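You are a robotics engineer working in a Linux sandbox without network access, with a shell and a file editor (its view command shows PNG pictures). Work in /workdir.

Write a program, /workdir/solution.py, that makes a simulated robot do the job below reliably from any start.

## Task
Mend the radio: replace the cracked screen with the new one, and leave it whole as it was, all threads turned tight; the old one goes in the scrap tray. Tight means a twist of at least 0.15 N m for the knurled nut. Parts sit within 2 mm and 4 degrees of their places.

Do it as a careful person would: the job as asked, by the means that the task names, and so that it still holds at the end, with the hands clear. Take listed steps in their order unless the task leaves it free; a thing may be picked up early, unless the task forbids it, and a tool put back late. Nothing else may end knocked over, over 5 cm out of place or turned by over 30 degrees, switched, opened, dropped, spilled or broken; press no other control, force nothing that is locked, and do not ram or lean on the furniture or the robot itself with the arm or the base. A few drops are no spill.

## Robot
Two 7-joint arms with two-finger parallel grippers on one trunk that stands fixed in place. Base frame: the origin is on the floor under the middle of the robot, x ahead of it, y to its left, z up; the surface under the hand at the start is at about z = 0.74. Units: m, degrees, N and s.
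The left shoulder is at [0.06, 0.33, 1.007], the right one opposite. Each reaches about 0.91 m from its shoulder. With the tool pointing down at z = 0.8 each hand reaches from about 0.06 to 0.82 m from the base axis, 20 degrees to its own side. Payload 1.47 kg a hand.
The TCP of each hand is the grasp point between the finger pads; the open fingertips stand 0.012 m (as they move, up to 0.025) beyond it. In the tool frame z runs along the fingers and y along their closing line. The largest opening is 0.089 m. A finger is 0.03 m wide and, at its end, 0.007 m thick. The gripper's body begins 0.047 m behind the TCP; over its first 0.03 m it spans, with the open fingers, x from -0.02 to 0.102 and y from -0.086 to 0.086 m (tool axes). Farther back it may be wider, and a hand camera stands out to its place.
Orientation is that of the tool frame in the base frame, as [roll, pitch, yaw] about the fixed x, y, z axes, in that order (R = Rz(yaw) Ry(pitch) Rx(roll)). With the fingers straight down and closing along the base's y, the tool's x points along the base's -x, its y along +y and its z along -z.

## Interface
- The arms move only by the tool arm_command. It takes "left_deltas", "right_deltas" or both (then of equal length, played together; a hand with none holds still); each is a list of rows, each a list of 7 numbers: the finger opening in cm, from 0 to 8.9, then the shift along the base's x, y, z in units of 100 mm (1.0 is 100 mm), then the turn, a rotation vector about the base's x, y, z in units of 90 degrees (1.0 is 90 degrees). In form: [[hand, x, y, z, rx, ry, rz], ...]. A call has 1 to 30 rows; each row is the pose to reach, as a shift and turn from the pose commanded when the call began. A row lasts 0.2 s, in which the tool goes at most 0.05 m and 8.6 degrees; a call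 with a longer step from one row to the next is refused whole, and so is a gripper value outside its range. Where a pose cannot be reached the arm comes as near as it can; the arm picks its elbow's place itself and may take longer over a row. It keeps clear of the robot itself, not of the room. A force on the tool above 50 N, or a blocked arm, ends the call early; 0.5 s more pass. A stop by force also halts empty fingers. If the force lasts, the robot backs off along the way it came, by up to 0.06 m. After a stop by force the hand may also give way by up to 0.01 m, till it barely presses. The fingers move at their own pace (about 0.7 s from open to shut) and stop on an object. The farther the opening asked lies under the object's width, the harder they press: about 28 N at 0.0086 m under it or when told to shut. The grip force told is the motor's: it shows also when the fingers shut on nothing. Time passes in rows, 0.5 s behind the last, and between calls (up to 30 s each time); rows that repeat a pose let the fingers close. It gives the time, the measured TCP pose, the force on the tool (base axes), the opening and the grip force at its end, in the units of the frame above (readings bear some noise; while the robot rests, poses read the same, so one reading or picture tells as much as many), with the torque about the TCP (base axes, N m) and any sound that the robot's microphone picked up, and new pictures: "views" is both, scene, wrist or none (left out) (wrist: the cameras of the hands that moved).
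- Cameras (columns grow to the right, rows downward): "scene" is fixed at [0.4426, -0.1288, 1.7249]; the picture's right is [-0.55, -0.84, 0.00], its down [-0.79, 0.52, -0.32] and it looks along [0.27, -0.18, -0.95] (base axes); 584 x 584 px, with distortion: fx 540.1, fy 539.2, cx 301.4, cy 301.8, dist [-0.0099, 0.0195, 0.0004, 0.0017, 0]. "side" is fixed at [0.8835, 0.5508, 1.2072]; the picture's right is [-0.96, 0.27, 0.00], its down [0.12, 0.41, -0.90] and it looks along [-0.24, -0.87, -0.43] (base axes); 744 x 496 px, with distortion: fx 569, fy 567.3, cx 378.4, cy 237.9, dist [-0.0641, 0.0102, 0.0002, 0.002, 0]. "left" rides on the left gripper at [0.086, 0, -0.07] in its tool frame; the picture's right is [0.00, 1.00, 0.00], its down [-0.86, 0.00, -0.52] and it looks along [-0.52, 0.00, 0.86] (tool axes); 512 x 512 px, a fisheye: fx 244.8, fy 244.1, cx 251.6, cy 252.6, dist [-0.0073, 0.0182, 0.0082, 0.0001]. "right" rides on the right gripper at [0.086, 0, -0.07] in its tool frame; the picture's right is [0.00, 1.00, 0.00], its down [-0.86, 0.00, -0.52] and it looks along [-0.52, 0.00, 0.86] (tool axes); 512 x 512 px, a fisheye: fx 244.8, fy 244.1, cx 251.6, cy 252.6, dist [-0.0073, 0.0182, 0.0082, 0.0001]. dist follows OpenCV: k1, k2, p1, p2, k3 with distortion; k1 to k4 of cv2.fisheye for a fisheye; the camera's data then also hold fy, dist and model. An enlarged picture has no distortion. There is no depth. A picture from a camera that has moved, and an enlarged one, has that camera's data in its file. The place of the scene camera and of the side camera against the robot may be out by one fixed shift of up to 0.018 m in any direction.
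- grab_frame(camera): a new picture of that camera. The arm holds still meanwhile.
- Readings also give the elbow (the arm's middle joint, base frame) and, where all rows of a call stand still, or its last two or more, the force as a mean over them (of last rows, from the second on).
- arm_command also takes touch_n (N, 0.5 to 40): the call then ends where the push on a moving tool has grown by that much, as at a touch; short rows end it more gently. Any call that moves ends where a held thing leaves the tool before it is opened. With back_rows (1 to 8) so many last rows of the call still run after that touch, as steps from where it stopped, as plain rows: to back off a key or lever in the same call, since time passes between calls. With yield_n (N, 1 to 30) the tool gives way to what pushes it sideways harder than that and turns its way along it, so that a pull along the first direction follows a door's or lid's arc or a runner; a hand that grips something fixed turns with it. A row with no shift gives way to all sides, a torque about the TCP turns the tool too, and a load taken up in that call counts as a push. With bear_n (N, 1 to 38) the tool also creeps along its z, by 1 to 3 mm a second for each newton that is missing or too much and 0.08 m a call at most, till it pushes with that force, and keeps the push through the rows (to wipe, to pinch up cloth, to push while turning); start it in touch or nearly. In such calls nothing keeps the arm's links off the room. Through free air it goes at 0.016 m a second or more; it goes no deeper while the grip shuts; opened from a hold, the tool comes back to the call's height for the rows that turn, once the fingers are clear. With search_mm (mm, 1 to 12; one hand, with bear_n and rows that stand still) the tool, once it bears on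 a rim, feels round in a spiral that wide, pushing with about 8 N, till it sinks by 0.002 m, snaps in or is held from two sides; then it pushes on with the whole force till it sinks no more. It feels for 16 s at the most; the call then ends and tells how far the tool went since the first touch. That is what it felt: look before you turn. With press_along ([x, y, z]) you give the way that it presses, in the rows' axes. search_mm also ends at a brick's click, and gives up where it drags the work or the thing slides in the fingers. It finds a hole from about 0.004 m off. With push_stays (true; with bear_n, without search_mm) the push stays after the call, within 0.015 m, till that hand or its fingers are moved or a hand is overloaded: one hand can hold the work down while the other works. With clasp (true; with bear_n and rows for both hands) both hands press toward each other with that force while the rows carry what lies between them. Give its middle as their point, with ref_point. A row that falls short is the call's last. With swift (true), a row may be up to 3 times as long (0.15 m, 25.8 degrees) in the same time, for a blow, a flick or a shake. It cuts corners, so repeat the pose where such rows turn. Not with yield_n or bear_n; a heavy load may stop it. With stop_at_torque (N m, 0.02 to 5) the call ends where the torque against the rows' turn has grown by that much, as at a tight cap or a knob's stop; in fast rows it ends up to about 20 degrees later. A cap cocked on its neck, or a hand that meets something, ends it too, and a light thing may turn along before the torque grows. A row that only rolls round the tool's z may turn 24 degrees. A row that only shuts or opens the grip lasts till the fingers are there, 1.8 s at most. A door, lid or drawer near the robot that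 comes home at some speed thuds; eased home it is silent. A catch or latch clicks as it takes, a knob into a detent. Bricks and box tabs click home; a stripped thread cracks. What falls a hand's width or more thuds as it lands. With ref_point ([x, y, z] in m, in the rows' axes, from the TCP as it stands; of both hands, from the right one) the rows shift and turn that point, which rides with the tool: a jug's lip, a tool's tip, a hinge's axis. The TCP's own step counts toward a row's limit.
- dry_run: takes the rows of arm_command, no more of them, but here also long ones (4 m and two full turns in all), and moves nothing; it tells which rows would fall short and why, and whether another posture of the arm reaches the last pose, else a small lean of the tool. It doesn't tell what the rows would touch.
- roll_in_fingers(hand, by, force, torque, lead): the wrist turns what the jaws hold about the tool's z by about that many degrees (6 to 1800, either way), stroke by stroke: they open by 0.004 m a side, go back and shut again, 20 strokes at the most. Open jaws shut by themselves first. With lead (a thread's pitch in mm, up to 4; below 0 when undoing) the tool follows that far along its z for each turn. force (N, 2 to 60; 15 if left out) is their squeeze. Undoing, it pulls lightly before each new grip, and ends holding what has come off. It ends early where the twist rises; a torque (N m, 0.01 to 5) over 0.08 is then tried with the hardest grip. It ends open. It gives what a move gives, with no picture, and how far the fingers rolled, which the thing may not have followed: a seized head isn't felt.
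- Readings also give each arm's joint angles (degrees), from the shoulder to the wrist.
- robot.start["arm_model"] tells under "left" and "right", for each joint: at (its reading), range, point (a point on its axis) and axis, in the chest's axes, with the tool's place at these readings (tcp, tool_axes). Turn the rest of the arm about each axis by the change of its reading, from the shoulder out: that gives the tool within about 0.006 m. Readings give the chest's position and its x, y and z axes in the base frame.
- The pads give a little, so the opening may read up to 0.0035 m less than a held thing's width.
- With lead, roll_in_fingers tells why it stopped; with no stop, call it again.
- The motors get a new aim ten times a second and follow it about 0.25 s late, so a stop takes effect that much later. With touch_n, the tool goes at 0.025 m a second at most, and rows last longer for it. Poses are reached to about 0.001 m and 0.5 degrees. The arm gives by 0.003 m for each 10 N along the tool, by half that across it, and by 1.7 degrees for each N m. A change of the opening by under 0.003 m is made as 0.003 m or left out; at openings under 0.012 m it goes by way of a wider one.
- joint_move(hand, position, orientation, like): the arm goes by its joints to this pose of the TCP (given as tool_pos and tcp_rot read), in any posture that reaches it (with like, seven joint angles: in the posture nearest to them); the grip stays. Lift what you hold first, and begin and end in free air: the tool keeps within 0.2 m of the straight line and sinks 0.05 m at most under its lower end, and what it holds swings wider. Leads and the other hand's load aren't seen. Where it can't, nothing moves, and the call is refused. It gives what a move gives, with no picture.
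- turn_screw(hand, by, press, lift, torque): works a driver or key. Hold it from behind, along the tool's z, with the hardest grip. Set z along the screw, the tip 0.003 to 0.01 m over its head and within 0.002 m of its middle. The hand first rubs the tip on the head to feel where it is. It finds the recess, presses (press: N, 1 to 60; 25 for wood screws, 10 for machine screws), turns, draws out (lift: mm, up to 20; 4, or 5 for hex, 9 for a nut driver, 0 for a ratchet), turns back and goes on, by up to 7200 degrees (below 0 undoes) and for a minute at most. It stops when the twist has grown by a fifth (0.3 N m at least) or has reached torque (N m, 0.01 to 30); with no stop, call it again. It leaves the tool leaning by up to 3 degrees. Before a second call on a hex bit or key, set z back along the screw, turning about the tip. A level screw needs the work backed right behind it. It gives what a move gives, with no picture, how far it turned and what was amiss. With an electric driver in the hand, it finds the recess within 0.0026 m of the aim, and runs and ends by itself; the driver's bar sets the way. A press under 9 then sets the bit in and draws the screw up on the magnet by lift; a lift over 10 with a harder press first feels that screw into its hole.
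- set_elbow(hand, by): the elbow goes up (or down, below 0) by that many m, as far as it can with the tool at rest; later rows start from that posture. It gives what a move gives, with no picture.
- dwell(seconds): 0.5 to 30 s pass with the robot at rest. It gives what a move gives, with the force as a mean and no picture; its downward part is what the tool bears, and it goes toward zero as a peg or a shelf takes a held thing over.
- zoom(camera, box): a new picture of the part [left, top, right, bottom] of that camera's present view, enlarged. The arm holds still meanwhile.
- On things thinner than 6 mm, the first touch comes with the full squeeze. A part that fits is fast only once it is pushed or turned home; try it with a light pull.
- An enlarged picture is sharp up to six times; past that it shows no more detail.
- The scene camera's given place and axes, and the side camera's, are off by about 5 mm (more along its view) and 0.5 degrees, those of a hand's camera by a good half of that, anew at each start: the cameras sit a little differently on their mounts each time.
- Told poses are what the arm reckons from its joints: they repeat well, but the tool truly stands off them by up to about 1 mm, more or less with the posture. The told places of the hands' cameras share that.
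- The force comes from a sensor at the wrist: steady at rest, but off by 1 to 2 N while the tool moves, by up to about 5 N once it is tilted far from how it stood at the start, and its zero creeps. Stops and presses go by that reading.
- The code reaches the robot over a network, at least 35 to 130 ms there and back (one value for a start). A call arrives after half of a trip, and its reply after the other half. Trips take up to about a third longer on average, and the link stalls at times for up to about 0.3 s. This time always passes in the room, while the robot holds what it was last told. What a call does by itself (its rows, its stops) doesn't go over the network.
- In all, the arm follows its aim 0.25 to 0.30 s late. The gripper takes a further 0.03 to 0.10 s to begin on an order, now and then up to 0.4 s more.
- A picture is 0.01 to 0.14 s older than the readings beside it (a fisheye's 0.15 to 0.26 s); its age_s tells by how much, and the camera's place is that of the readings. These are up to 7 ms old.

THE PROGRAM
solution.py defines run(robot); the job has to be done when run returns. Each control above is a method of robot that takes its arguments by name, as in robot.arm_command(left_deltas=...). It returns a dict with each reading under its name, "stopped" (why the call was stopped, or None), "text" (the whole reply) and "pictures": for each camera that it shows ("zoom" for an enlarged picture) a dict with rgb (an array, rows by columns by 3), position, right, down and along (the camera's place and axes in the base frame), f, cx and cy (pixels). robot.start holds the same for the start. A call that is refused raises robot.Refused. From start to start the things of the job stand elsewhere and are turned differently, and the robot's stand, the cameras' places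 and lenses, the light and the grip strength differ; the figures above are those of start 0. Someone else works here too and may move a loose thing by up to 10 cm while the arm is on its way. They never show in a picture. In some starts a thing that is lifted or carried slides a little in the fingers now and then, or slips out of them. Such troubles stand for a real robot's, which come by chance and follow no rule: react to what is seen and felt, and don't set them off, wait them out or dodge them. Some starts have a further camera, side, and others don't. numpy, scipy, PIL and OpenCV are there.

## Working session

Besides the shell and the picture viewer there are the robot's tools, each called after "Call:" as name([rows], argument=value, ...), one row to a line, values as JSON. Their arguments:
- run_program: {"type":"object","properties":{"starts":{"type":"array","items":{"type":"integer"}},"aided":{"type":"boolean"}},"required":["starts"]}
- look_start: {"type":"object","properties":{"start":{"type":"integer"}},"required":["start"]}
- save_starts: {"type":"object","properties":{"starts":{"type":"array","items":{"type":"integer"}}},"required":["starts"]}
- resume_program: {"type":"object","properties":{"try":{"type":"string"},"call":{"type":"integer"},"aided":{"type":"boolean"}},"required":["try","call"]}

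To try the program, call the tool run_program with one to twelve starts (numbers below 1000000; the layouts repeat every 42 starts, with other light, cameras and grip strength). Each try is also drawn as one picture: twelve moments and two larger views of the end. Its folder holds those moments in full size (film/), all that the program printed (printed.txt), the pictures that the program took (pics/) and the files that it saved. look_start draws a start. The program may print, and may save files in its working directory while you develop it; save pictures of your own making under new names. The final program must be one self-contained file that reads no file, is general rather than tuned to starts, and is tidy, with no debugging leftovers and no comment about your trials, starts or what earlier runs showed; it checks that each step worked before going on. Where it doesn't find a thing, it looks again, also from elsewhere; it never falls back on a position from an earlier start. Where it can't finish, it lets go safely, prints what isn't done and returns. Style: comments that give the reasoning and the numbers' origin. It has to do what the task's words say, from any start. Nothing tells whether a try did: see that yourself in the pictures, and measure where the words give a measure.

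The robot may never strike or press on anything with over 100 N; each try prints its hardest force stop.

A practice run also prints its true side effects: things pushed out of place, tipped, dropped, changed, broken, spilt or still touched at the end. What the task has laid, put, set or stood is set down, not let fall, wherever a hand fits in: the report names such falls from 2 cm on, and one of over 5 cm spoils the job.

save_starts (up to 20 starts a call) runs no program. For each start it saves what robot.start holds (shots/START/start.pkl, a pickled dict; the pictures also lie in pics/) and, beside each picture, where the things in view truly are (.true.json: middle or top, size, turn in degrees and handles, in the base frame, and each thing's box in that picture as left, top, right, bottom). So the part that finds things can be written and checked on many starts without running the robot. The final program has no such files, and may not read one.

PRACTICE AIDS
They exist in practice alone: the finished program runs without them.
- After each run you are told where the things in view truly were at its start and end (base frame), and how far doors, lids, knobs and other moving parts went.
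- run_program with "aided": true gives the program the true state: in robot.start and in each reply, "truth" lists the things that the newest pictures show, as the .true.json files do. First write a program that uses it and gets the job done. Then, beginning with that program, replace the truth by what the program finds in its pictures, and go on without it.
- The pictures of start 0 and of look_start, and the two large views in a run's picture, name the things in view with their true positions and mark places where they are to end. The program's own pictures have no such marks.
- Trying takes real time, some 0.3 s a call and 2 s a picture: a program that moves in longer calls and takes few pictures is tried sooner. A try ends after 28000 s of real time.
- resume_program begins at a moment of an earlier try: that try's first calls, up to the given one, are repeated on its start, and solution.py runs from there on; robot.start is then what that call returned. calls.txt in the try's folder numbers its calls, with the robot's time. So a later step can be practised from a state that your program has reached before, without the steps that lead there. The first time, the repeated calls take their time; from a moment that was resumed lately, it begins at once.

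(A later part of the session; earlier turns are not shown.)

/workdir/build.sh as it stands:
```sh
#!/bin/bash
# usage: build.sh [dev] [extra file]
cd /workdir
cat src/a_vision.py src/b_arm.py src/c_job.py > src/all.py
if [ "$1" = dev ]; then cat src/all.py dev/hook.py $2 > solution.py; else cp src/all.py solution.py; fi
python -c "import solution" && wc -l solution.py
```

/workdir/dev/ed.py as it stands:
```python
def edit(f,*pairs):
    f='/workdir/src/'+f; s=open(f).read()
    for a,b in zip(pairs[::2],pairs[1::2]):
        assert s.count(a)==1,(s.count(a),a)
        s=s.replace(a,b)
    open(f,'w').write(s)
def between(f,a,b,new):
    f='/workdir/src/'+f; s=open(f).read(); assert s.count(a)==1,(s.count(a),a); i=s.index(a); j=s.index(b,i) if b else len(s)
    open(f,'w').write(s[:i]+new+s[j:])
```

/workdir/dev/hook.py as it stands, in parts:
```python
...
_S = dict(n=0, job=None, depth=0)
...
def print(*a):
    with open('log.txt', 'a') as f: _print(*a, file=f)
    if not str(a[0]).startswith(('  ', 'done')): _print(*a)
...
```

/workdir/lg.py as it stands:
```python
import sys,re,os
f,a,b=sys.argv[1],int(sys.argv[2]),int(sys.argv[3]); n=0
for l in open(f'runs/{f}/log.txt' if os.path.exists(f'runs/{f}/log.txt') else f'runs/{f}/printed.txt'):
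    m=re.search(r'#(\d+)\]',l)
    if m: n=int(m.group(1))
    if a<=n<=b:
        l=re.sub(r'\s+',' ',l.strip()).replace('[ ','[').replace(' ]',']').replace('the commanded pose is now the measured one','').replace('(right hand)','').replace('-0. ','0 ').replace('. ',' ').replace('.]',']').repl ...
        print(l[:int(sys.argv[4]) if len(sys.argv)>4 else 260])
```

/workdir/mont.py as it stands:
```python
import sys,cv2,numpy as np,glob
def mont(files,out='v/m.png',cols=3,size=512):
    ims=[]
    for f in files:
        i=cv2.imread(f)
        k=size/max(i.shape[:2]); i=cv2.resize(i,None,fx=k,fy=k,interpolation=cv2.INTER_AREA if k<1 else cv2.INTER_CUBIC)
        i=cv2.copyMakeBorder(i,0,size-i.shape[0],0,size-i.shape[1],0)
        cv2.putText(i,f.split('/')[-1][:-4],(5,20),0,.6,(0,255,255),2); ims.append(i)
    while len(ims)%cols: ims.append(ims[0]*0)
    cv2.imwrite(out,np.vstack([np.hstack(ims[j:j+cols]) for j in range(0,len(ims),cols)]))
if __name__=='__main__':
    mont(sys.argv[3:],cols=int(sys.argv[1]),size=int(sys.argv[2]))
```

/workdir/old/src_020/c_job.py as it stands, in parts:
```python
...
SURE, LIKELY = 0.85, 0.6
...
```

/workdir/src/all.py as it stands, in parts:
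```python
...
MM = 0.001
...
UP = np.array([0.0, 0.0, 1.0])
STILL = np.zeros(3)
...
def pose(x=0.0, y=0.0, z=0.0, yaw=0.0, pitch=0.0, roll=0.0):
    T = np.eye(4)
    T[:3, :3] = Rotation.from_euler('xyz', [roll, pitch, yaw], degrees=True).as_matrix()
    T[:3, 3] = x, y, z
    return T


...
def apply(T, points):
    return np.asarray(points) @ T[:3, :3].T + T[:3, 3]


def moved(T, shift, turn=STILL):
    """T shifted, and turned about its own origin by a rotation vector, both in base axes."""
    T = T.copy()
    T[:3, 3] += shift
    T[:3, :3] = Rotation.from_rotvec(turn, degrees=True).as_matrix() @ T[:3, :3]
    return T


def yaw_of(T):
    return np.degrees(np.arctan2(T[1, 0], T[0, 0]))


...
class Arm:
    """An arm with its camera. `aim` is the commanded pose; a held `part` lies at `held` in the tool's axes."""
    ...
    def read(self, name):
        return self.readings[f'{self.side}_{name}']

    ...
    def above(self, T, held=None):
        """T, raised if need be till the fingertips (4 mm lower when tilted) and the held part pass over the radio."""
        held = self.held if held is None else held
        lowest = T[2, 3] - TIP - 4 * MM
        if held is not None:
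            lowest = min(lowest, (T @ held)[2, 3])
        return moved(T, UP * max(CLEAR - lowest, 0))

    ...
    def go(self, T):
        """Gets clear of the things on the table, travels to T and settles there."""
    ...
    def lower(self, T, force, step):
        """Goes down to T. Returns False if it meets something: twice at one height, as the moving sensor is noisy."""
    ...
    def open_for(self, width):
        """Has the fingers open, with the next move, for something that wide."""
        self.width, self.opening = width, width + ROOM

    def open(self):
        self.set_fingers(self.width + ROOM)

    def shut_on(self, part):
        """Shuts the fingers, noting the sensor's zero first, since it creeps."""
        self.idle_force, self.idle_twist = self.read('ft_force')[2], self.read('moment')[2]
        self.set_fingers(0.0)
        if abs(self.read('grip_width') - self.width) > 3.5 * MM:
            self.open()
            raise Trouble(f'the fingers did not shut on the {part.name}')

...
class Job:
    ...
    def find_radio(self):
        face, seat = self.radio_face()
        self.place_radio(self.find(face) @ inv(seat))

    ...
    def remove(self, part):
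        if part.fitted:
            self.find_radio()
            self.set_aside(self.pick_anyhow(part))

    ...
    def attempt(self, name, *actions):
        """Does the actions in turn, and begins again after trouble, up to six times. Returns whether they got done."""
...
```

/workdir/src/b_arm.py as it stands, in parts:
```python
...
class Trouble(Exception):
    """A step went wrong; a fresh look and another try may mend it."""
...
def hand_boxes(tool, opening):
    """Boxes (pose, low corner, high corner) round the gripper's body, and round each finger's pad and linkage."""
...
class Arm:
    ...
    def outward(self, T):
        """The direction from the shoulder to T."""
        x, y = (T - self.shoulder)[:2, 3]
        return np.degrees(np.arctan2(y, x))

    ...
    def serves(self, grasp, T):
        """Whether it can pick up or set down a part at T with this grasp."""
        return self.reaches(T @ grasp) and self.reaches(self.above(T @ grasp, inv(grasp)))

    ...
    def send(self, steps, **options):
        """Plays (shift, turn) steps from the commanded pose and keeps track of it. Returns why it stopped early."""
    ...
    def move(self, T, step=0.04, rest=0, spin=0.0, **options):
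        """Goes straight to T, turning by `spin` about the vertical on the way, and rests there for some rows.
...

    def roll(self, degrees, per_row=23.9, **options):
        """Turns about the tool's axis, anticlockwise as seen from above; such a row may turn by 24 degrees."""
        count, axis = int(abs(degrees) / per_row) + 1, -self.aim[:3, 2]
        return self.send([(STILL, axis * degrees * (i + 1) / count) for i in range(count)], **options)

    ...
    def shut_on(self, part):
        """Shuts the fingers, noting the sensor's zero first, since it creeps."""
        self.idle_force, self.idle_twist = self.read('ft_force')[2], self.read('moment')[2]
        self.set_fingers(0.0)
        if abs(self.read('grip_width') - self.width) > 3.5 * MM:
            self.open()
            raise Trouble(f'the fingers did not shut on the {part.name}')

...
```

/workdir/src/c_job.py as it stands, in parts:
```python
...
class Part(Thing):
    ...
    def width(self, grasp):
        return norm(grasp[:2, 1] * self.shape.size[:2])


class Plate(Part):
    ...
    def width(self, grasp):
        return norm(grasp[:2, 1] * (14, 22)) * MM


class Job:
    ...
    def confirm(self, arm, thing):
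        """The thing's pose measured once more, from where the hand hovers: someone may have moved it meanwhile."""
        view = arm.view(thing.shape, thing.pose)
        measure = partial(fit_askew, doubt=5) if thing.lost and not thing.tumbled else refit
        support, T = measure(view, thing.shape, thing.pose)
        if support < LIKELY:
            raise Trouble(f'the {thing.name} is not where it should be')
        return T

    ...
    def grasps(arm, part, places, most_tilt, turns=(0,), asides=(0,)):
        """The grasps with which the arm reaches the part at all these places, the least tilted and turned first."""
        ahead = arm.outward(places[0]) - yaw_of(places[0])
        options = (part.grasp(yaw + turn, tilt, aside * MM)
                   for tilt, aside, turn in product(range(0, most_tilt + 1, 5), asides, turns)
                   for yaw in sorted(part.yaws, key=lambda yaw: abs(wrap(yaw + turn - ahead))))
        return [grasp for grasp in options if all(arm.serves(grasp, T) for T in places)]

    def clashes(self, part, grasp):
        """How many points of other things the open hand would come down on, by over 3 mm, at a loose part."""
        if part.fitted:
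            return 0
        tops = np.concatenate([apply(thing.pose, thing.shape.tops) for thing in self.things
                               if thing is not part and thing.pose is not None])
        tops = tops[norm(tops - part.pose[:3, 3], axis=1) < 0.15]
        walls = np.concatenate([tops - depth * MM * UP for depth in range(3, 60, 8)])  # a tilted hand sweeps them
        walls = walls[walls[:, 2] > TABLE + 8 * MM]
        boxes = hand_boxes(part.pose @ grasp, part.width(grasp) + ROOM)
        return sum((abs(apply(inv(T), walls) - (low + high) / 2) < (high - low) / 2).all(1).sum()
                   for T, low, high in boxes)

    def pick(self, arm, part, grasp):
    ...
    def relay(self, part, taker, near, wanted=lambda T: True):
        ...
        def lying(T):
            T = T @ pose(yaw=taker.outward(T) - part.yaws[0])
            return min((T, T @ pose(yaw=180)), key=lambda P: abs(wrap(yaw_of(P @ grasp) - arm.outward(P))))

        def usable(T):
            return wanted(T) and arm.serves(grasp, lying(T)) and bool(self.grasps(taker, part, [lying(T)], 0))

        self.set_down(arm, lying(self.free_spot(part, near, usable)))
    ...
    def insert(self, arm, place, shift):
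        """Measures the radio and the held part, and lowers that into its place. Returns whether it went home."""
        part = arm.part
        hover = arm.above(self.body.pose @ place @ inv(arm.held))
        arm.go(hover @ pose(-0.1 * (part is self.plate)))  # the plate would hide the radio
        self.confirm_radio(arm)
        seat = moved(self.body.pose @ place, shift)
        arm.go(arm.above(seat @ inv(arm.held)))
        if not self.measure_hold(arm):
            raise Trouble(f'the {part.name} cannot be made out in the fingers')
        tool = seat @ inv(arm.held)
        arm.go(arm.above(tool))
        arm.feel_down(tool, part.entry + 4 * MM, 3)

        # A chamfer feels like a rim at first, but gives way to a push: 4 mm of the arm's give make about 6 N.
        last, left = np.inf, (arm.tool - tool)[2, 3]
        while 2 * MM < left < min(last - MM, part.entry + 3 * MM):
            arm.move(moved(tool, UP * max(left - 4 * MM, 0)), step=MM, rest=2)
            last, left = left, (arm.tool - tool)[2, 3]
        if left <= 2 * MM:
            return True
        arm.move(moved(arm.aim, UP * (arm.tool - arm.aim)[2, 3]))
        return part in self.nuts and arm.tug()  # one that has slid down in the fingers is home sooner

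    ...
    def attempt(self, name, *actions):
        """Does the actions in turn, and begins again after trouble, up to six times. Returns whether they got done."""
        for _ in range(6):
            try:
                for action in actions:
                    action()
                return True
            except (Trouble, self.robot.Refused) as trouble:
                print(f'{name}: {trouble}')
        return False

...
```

```bash
cd /workdir && python lg.py 033_start144 374 392 200 | cut -c1-185; echo ...; python lg.py 033_start144 448 480 200 | grep -v 'recog' | cut -c1-185 | tail -22; python mont.py 3 512 runs/033_start144/f0375.jpg runs/033_start144/f0377.jpg runs/033_start144/f0386.jpg
```

```text
[624.3 #374] r move 10 [0 153.49 67.15 0.09 0.08 -0.21 0.25] -> [652.8 -233.4 860.2] [-179.8 -0.1 -5.8] F [0.5 0.4 -0.3] Mz -0.02 w 0.0141 g 28.3 j 6 30 2 16 |
[624.3 #375] fit BODY confirm<confirm_radio (748.6 -242.5 739.8 | 0.0 0.0 -95.6) d (0.1 0.1 0.0 | 0.0 0.0 -0.0) q 0.92 pic 375
[626.6 #376] r move 8 [0 99.78 -9.83 0.34 -0.03 -0.03 0.05] -> [753.3 -243 860] [-179.8 -0.2 -5.8] F [0.6 0.3 -0.5] Mz -0.01 w 0.0141 g 27.7 j 6 55 2 13 |
[626.6 #377] askew PLATE measure_hold<insert (749.1 -242.3 815.6 | -0.0 0.1 -95.8) d (0.0 0.0 0.1 | 0.0 0.0 0.0) q 0.94 pic 377
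[628.3 #378] r move 4 [0 -0.15 0 0.05 -0.03 0 0.02] -> [753.2 -243 860] [-179.8 -0.1 -5.8] F [0.5 0.2 -0.6] Mz -0.01 w 0.0141 g 27.9 j 6 55 2 13 |
[630.3 #379] r move 7 [0 -0.1 -0.04 -33.07 -0.03 -0.03 0.05] {touch_n: 4} -> [752.6 -243.1 827.2] [-179.8 -0.1 -5.3] F [0.7 0.2 -0.4] Mz -0.01 w 0.0141 g 27.9 j 6 56 2 13 |
[632.8 #380] r move 13 [0 0 0 -25 0 0 -0] {touch_n: 3} -> [752.8 -243.3 815] [-179.7 -0.1 -5.3] F [0.7 0.1 0.7] Mz -0.01 w 0.0141 g 28.4 j 6 57 2 13 | stopped in row 9 : TOUCH
[634.0 #381] r move 7 [0 0 0 -12.78 0 0 -0] {touch_n: 3} -> [752.8 -243.3 815] [-179.7 -0.1 -5.3] F [0.8 -0.2 1.0] Mz -0.01 w 0.0141 g 27.4 j 6 57 2 13 | stopped in row 3 : TOUCH
[636.0 #382] r move 7 [0 0 0 -4 0 0 -0] -> [753.1 -243.3 814.7] [-179.4 0.0 -5.2] F [-1.0 -0.8 5.6] Mz 0.06 w 0.0141 g 27.9 j 5 57 2 12 |
[636.8 #383] r move 1 [0 0 0 3.7 0 0 0] -> [752.9 -243.3 814.9] [-179.7 -0.1 -5.3] F [0.8 -0.1 1.4] Mz -0.01 w 0.0141 g 27.7 j 6 57 2 13 |
[638.2 #384] r move 4 [0 0 0 45.71 0 0 0] -> [752.8 -243 860.4] [-179.8 -0.2 -5.3] F [0.5 0.5 -0.9] Mz -0.01 w 0.0141 g 28.8 j 6 55 2 13 |
[640.4 #385] r move 8 [0 -99.52 9.82 -0.35 0 0 -0] -> [652.9 -233.6 859.5] [-179.8 -0.1 -5.3] F [0.8 0.3 -0.4] Mz -0.02 w 0.0141 g 28.5 j 7 31 2 15 |
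[640.4 #386] fit BODY confirm<confirm_radio (748.4 -242.5 739.7 | 0.0 0.0 -95.6) d (0.0 -0.2 -0.1 | 0.0 0.0 0.0) q 0.92 pic 386
[642.5 #387] r move 7 [0 98.4 -9.64 0.52 -0.03 -0.03 -0.09] -> [751.2 -243.4 860.3] [-179.8 -0.2 -5.3] F [0.4 0.4 -0.6] Mz -0.01 w 0.0141 g 27.6 j 6 54 1 13 |
[642.5 #388] askew PLATE measure_hold<insert (747.0 -242.6 815.8 | -0.0 0.1 -95.3) d (-0.2 -0.0 -0.1 | 0.0 0.0 -0.0) q 0.97 pic 388
[644.1 #389] r move 4 [0 0.12 -0.07 0.09 -0.03 0 -0.07] -> [751.1 -243.4 860.2] [-179.8 -0.1 -5.3] F [0.4 0.3 -0.6] Mz -0.01 w 0.0141 g 28.1 j 6 54 1 13 |
[646.1 #390] r move 7 [0 0.15 0.06 -33.22 -0.03 -0.03 -0.09] {touch_n: 4} -> [751.5 -243.4 827.5] [-179.8 -0.2 -5.8] F [0.6 0.3 -0.4] Mz -0.01 w 0.0141 g 28.3 j 6 56 1 13 |
[648.5 #391] r move 13 [0 0 0 -25 0 0 0] {touch_n: 3} -> [752 -243.4 814.8] [-179.7 -0.2 -5.8] F [0.8 0.3 0.2] Mz 0.0 w 0.0141 g 27.9 j 6 57 1 13 | stopped in row 9 : TOUCH
[649.7 #392] r move 7 [0 0 0 -12.62 0 0 0] {touch_n: 3} -> [752 -243.4 814.8] [-179.7 -0.1 -5.8] F [0.8 0.3 0.8] Mz 0.02 w 0.0141 g 28.3 j 6 57 1 13 | stopped in row 3 : TOUCH
...
[750.2 #459] r move 10 [3.1 214.66 106.12 62 -0.1 0.2 12.71] -> [733.6 -244.6 905.5] [179.8 -0.2 7.2] F [0.6 0.4 0.5] Mz 0.0 w 0.0313 g 0.0 j 5 47 2 1 |
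[753.1 #461] r move 10 [3.1 -233.85 -104.78 -9.85 0.06 0.06 -9.73] -> [500.1 -349.5 895.9] [-179.9 -0.1 -2.4] F [0.8 0.7 0.5] Mz -0.01 w 0.0313 g 0.0 j -1 0 -1 0 |
[754.9 #463] r move 5 [3.1 19.46 -0.89 -51.97 -0.03 0.03 -3.12] -> [519.9 -350 843.7] [-179.9 0.1 -5.7] F [0.7 0.4 0.7] Mz -0.01 w 0.0313 g 0.0 j -1 8 -1 2 |
[754.9 #464] fit PLATE confirm<pick (515.1 -349.9 739.5 | 0.0 0.0 -95.6) d (0.1 -0.4 -0.1 | 0.0 0.0 0.0) q 1.00 pic 464
[756.4 #465] r move 4 [3.1 -0.31 -0.14 0.09 -0.03 -0.03 0.05] -> [519.9 -349.9 843.8] [-179.9 0.1 -5.7] F [0.7 0.4 0.7] Mz -0.01 w 0.0313 g 0.1 j -1 8 -1 2 |
[759.4 #466] r move 12 [3.1 -0.18 -0.13 -59.94 -0.03 -0.03 0.04] {touch_n: 5} -> [519.2 -350.5 784.1] [-179.9 0.1 -5.7] F [1.0 0.6 0.4] Mz -0.01 w 0.0313 g 0.1 j -1 15 -1 2 |
[760.6 #467] r set_fingers 1 [0 0 0 0 0 0 0] -> [519.2 -350.5 784.2] [-179.9 0.1 -5.7] F [1.3 0.5 0.9] Mz -0.1 w 0.0141 g 27.7 j -1 15 -1 2 |
[763.2 #468] r move 10 [0 0 0 76.21 0 0 0] -> [518.9 -350.3 860] [-179.9 0.1 -5.7] F [0.7 0.5 -0.6] Mz -0.01 w 0.0141 g 28.1 j -1 6 -1 2 |
[763.2 #469] askew PLATE measure_hold<pick (515.2 -349.7 815.4 | 0.0 0.0 -95.6) d (-0.1 0.1 -0.4 | 0.0 0.0 -0.0) q 0.93 pic 469
[766.3 #470] r move 11 [0 133.37 117.14 0.6 0.11 0.09 -0.12] -> [652.4 -232.7 860.9] [-179.9 0.1 -5.7] F [0.8 0.6 -0.5] Mz -0.01 w 0.0141 g 27.7 j 7 31 2 15 |
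[766.3 #471] fit BODY confirm<confirm_radio (748.6 -242.8 739.8 | 0.0 0.0 -95.6) d (0.3 0.1 0.2 | 0.0 0.0 -0.1) q 0.91 pic 471
[768.6 #472] r move 8 [0 99.67 -10.42 -0.2 0 0 -0.06] -> [752.5 -244.1 861] [-179.9 0.1 -5.7] F [0.9 0.7 -0.5] Mz -0.01 w 0.0141 g 27.9 j 6 55 1 13 |
[768.6 #473] askew PLATE measure_hold<insert (748.9 -243.5 816.5 | 0.0 0.0 -95.7) d (-0.0 0.1 0.1 | 0.0 0.0 -0.1) q 0.98 pic 473
[770.3 #474] r move 4 [0 -0.16 0.2 -0.23 0 0 0.06] -> [752.4 -244 861] [-179.9 0.1 -5.7] F [0.9 0.6 -0.5] Mz -0.01 w 0.0141 g 27.7 j 6 55 1 13 |
[772.3 #475] r move 7 [0 -0.07 0.16 -33.37 0 0 0.01] {touch_n: 4} -> [752.1 -243.6 826.8] [-179.9 0.2 -5.7] F [0.8 0.5 -0.5] Mz -0.02 w 0.0141 g 27.3 j 6 57 1 13 |
[775.1 #476] r move 13 [0 0 0 -25 0 0 0] {touch_n: 3} -> [752.2 -243.4 810.7] [-179.9 0.1 -5.7] F [-0.8 0.4 2.9] Mz -0.01 w 0.0141 g 27.6 j 6 58 1 13 | stopped in row 12 : TOUCH
[776.4 #477] r move 5 [0 0 0 -8.41 0 0 0] {touch_n: 3} -> [752.6 -243.3 810.6] [-179.8 0.0 -5.7] F [0.9 0.5 0.6] Mz -0.03 w 0.0141 g 27.6 j 6 58 1 13 | stopped in row 3 : TOUCH
[777.4 #478] r set_fingers 1 [3.1 0 0 0 0 0 0] -> [752 -242.7 810.4] [-179.8 0.0 -5.7] F [0.9 0.4 0.4] Mz -0.01 w 0.0313 g 0.0 j 6 57 1 13 |
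[778.4 #479] r move 2 [3.1 0 0 33.4 0 0 0] -> [751.8 -243.3 844.1] [-179.8 0.0 -5.7] F [0.7 0.5 0.6] Mz -0.01 w 0.0313 g 0.0 j 6 55 1 13 |
[778.4 #480] askew PLATE confirm<install (749.0 -242.4 766.6 | 0.0 0.0 -95.7) d (-0.5 0.4 0.8 | 0.0 0.0 -0.0) q 1.00 pic 480
done: fit the face plate
[778.4 #480] step screw the left nut on tight
```

```bash
cd /workdir && cat > dev/tries.py <<'E'
import re,glob,sys,collections
tot=collections.defaultdict(list)
for f in sorted(sum((glob.glob(f'runs/{r}_*/log.txt') for r in sys.argv[1:]),[])):
    L=open(f).read().split('\n'); cur=collections.Counter(); hs=collections.defaultdict(list); part=None
    for i,l in enumerate(L):
        m=re.search(r'askew (\w+) measure_hold<insert',l)
        if m: part=m[1]; cur[part]+=1; hs[part].append([])
        elif part and 'TOUCH' in l: hs[part][-1].append(re.search(r'-> \[ *\S+ +\S+ +(\S+) ?\]',l)[1])
        elif 'set_fingers' in l or 'confirm_radio' in l: part=None
    for k,v in cur.items(): tot[k].append(v)
    if cur['PLATE']>1: print(f,[h[-1] if h else '-' for h in hs['PLATE']])
for k,v in tot.items(): print(k,sorted(collections.Counter(v).items()))
E
python dev/tries.py 026 030 031 032 033
```

```text
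runs/030_start105/log.txt ['814.2', '809.6']
runs/031_start114/log.txt ['813.6', '814.5', '814.5', '814.5']
runs/032_start131/log.txt ['814.3', '809.8']
runs/032_start132/log.txt ['837.4', '842.3', '841.9', '842.1', '841.9', '842.', '792.8', '837.1', '837.', '837.1', '837.1', '837.', '836.9', '783.7', '809.9']
runs/032_start140/log.txt ['814.6', '810.1']
runs/033_start144/log.txt ['815.', '814.8', '814.3', '814.9', '814.9', '814.7', '784.5', '810.6']
SCREEN [(1, 57)]
FRAME [(1, 56)]
PLATE [(1, 50), (2, 3), (4, 1), (8, 1), (15, 1)]
NUT [(2, 41), (3, 12), (4, 2)]
```

```bash
cd /workdir && python - <<'E'
import sys; sys.path.insert(0,'dev')
from ed import *
edit('b_arm.py',
'''    def roll(self, degrees''','''    def rub(self):
        """Eases a push by 2 mm, and rubs twice round a circle of 1.5 mm while turning to and fro by 0.6 degrees."""
        steps = [(np.array([1.5 * np.cos(t), 1.5 * np.sin(t), 2]) * MM, 0.6 * np.sin(t / 2) * UP)
                 for t in np.linspace(0, 4 * np.pi, 24)]
        self.send(steps + [(STILL, STILL)] * 3)

    def roll(self, degrees''',
'''        if abs(self.read('grip_width') - self.width) > 3.5 * MM:
''','''        if not -3.5 * MM < self.read('grip_width') - self.width < 2 * MM:  # any wider, and they hold more than it
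''')
edit('c_job.py',
'''        """The thing's pose measured once more, from where the hand hovers: someone may have moved it meanwhile."""
''','''        """The thing's pose measured once more, from where the hand hovers: someone may have moved it meanwhile.

        The hand and its load shade and hide much of it from there, so less than half of its edges will do."""
''',
'''        if support < LIKELY:
            raise Trouble(f'the {thing.name} is not where it should be')
''','''        if support < 0.45:
            raise Trouble(f'the {thing.name} is not where it should be')
''',
'''        """How many points of other things the open hand would come down on, by over 3 mm, at a loose part."""
''','''        """How many points of other things the hand would come down on by over 3 mm, or shut on, at a loose part."""
''',
'''        boxes = hand_boxes(part.pose @ grasp, part.width(grasp) + ROOM)
        return sum((abs(apply(inv(T), walls) - (low + high) / 2) < (high - low) / 2).all(1).sum()
                   for T, low, high in boxes)
''','''        return sum((abs(apply(inv(T), walls) - (low + high) / 2) < (high - low) / 2).all(1).sum()
                   for room in (0, ROOM) for T, low, high in hand_boxes(part.pose @ grasp, part.width(grasp) + room))
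''',
'''            return wanted(T) and arm.serves(grasp, lying(T)) and bool(self.grasps(taker, part, [lying(T)], 0))
''','''            beyond = moved(lying(T), apply(pose(yaw=taker.outward(T)), [5 * MM, 0, 0]))  # it may come to lie there
            return wanted(T) and arm.serves(grasp, lying(T)) and bool(self.grasps(taker, part, [lying(T), beyond], 0))
''',
'''            arm.move(moved(tool, UP * max(left - 4 * MM, 0)), step=MM, rest=2)
''','''            arm.move(moved(tool, UP * max(left - 4 * MM, 0)), step=MM, rest=2)
            if part is self.plate and (arm.tool - tool)[2, 3] > left - MM:  # the frame has play: it may catch the rim
                arm.rub()
''',
'''up to six times. Returns whether they got done."""
        for _ in range(6):''','''up to 8 times. Returns whether they got done."""
        for _ in range(8):''')
E
cat dev/res.py; ls dev; ls runs/033_start144 | grep state
```

```text
"""usage: res.py RUN CALL body.py  -> builds solution.py that restores the state saved at CALL and runs body(job)"""
import sys,base64,subprocess
run,call,body=sys.argv[1:4]
raw=base64.b64encode(open(f'/workdir/runs/{run}/state{int(call):04d}.pkl','rb').read()).decode()
open('/tmp/extra.py','w').write(f'''
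import base64 as _b64
_STATE=_pickle.loads(_b64.b64decode("{raw}"))
{open(body).read()}
def run(robot):
    start=dict(robot.start); start['pictures']={{}}
    for c in ('scene','right','left'):
        r=robot.grab_frame(camera=c); start['pictures'][c]=r['pictures'][c]
    R=_Robot(robot); R.start=start; _S['n']={int(call)}+3
    job=Job(R); st=_STATE
    job.mat=np.unpackbits(st['mat'])[:job.mat.size].reshape(job.mat.shape).astype(bool)
    for t,d in zip(job.things,st['things']): vars(t).update(d)
    for a,d in zip(job.arms,st['arms']):
        a.mount,a.aim,a.opening,a.width=d['mount'],d['aim'],d['opening'],d['width']; a.first_view.mat=d['mat']
    job.parked={{a for a in job.arms if a.side in st['parked']}}
    try: body(job)
    except Exception: print(_tb.format_exc())
    print('END clock', job.right.readings['clock'], 'calls', _S['n'])
''')
subprocess.run(['/workdir/build.sh','dev','/tmp/extra.py'])
a_vision_old.py
col.py
col2.py
crack.py
crack2.py
drop.py
e1.py
e10.py
e11.py
e12.py
e13.py
e2.py
e3.py
e4.py
e5.py
e6.py
e7.py
e8.py
e9.py
ed.py
geo.py
geo2.py
geo3.py
geo4.py
geo5.py
geo6.py
hook.py
inhand.py
left.py
lib0.py
lies.py
lies2.py
lies3.py
lies4.py
m1.py
m2.py
m3.py
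match_try.py
mock.py
mount.pkl
nutfit.py
nutpics.py
ortho.py
q1.py
q2.py
res.py
scores.py
scores2.py
scr.py
scr2.py
scr3.py
sights.py
sl.sh
stats.py
stud.py
t1.py
tries.py
state0000.pkl
state0019.pkl
state0031.pkl
state0162.pkl
state0241.pkl
state0258.pkl
state0275.pkl
state0317.pkl
state0340.pkl
state0362.pkl
state0480.pkl
state0558.pkl
state0634.pkl
state0639.pkl
state0640.pkl
```

```bash
cd /workdir && cat > dev/q3.py <<'E'
def body(job):
    arm = job.right
    def fit_plate(tag):
        n = _S['n']; _S['ins'] = 0
        ok = job.attempt('plate', job.recover, partial(job.install, job.plate))
        print('RESULT', tag, ok, 'inserts', _S['ins'], 'rubs', _S.get('rubs', 0), n, _S['n']); _S['rubs'] = 0
    ins, rub = Job.insert, Arm.rub
    def i2(*a): _S['ins'] += 1; return ins(*a)
    def r2(s): _S['rubs'] = _S.get('rubs', 0) + 1; rub(s)
    Job.insert, Arm.rub = i2, r2
    fit_plate('as is')
    for way, turn in ((0, 0), (90, 0), (180, 0), (270, 0), (45, 2), (225, -2), (135, 0), (0, 3)):
        job.remove(job.plate)
        job.find_radio()
        g = job.grasps(arm, job.frame, [job.frame.pose], 0)[0]
        arm.open_for(job.frame.width(g)); tool = job.frame.pose @ g
        arm.go(arm.above(tool)); arm.lower(tool, 5, 5 * MM); arm.shut_on(job.frame)
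        arm.move(moved(arm.aim, apply(pose(yaw=way + yaw_of(job.body.pose)), [2.5 * MM, 0, 0]), turn * UP), step=MM, rest=2)
        arm.open(); arm.move(arm.above(arm.aim), step=0.02)
        job.find_radio()
        fit_plate((way, turn))
E
python dev/res.py 033_start144 362 dev/q3.py
```

```text
1531 solution.py
```

Call:
resume_program(try="033_start144", call=362, aided=true)

```text
start 144: the program ran to its end; ended at 1252 s after 429 calls; force stops 0; side effects: none; picture: runs/034_start144/film.png
truly, at the start (base frame, m): radio body middle [0.768, -0.245, 0.773], turned -96.0 degrees; new screen middle [0.564, -0.001, 0.749], turned 128.0 degrees; screen frame middle [0.703, -0.238, 0.775], turned -96.0 degrees; face plate middle [0.749, -0.243, 0.783], turned -96.0 degrees; knurled nut middle [0.706, -0.174, 0.789], turned -96.0 degrees; knurled nut middle [0.692, -0.301, 0.789], turned -96.0 degrees; cracked screen middle [0.703, -0.238, 0.77], turned -96.0 degrees; scrap top [0.779, 0.001, 0.744], turned -69.0 degrees
truly, at the end (base frame, m): radio body middle [0.767, -0.245, 0.773], turned -95.0 degrees; new screen middle [0.701, -0.24, 0.77], turned 86.0 degrees; screen frame middle [0.702, -0.24, 0.775], turned -95.0 degrees; face plate middle [0.748, -0.244, 0.783], turned -95.0 degrees; knurled nut middle [0.434, -0.081, 0.747], turned -92.0 degrees; knurled nut middle [0.664, -0.425, 0.747], turned 0.0 degrees; cracked screen middle [0.779, 0.001, 0.753], turned 155.0 degrees; scrap top [0.779, 0.001, 0.744], turned -69.0 degrees; scrap tray middle [0.779, 0.001, 0.752], turned -69.0 degrees; leaflet middle [1.039, -0.096, 0.873], turned -90.0 degrees
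RESULT as is True inserts 1 rubs 1 365 389
RESULT (0, 0) True inserts 1 rubs 1 416 440
RESULT (90, 0) True inserts 1 rubs 0 467 489
RESULT (180, 0) True inserts 1 rubs 1 516 540
RESULT (270, 0) True inserts 1 rubs 0 567 590
RESULT (45, 2) True inserts 1 rubs 0 617 639
RESULT (225, -2) True inserts 1 rubs 0 666 689
RESULT (135, 0) True inserts 1 rubs 1 716 740
RESULT (0, 3) True inserts 1 rubs 0 767 791
END clock 1252.0 calls 791
```

```bash
cd /workdir && ./build.sh && wc -l solution.py src/*.py && awk 'length>120{print FILENAME": "FNR": "length}' solution.py; cat build.sh; time python dev/mock.py 2>&1 | tail -20
```

```text
1403 solution.py
  1403 solution.py
   439 src/a_vision.py
  1403 src/all.py
   280 src/b_arm.py
   684 src/c_job.py
  4209 total
#!/bin/bash
# usage: build.sh [dev] [extra file]
cd /workdir
cat src/a_vision.py src/b_arm.py src/c_job.py > src/all.py
if [ "$1" = dev ]; then cat src/all.py dev/hook.py $2 > solution.py; else cp src/all.py solution.py; fi
python -c "import solution" && wc -l solution.py
22 OK t 717 tilt 20 {'left', 'right'} [] ['the radio is mended']
23 OK t 643 tilt 0 {'right'} [] ['the radio is mended']
24 OK t 682 tilt 0 {'left', 'right'} [] ['the radio is mended']
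25 OK t 665 tilt 5 {'right'} [] ['the radio is mended']
26 OK t 686 tilt 5 {'left', 'right'} [] ['the radio is mended']
27 OK t 680 tilt 0 {'left', 'right'} [] ['the radio is mended']
28 OK t 715 tilt 20 {'left', 'right'} [] ['the radio is mended']
29 OK t 684 tilt 0 {'left', 'right'} [] ['the radio is mended']
30 OK t 643 tilt 0 {'right'} [] ['the radio is mended']
31 OK t 702 tilt 20 {'left', 'right'} [] ['the radio is mended']
32 OK t 710 tilt 15 {'left', 'right'} [] ['the radio is mended']
33 OK t 681 tilt 15 {'left', 'right'} [] ['the radio is mended']
34 OK t 685 tilt 0 {'left', 'right'} [] ['the radio is mended']
35 OK t 641 tilt 0 {'right'} [] ['the radio is mended']
36 OK t 704 tilt 5 {'left', 'right'} [] ['the radio is mended']
37 OK t 683 tilt 40 {'left', 'right'} [] ['the radio is mended']
38 OK t 665 tilt 5 {'right'} [] ['the radio is mended']
39 OK t 637 tilt 0 {'right'} [] ['the radio is mended']
40 OK t 643 tilt 0 {'right'} [] ['the radio is mended']
41 OK t 648 tilt 0 {'right'} [] ['the radio is mended']
real	0m41.452s
user	0m41.377s
sys	0m0.296s
```

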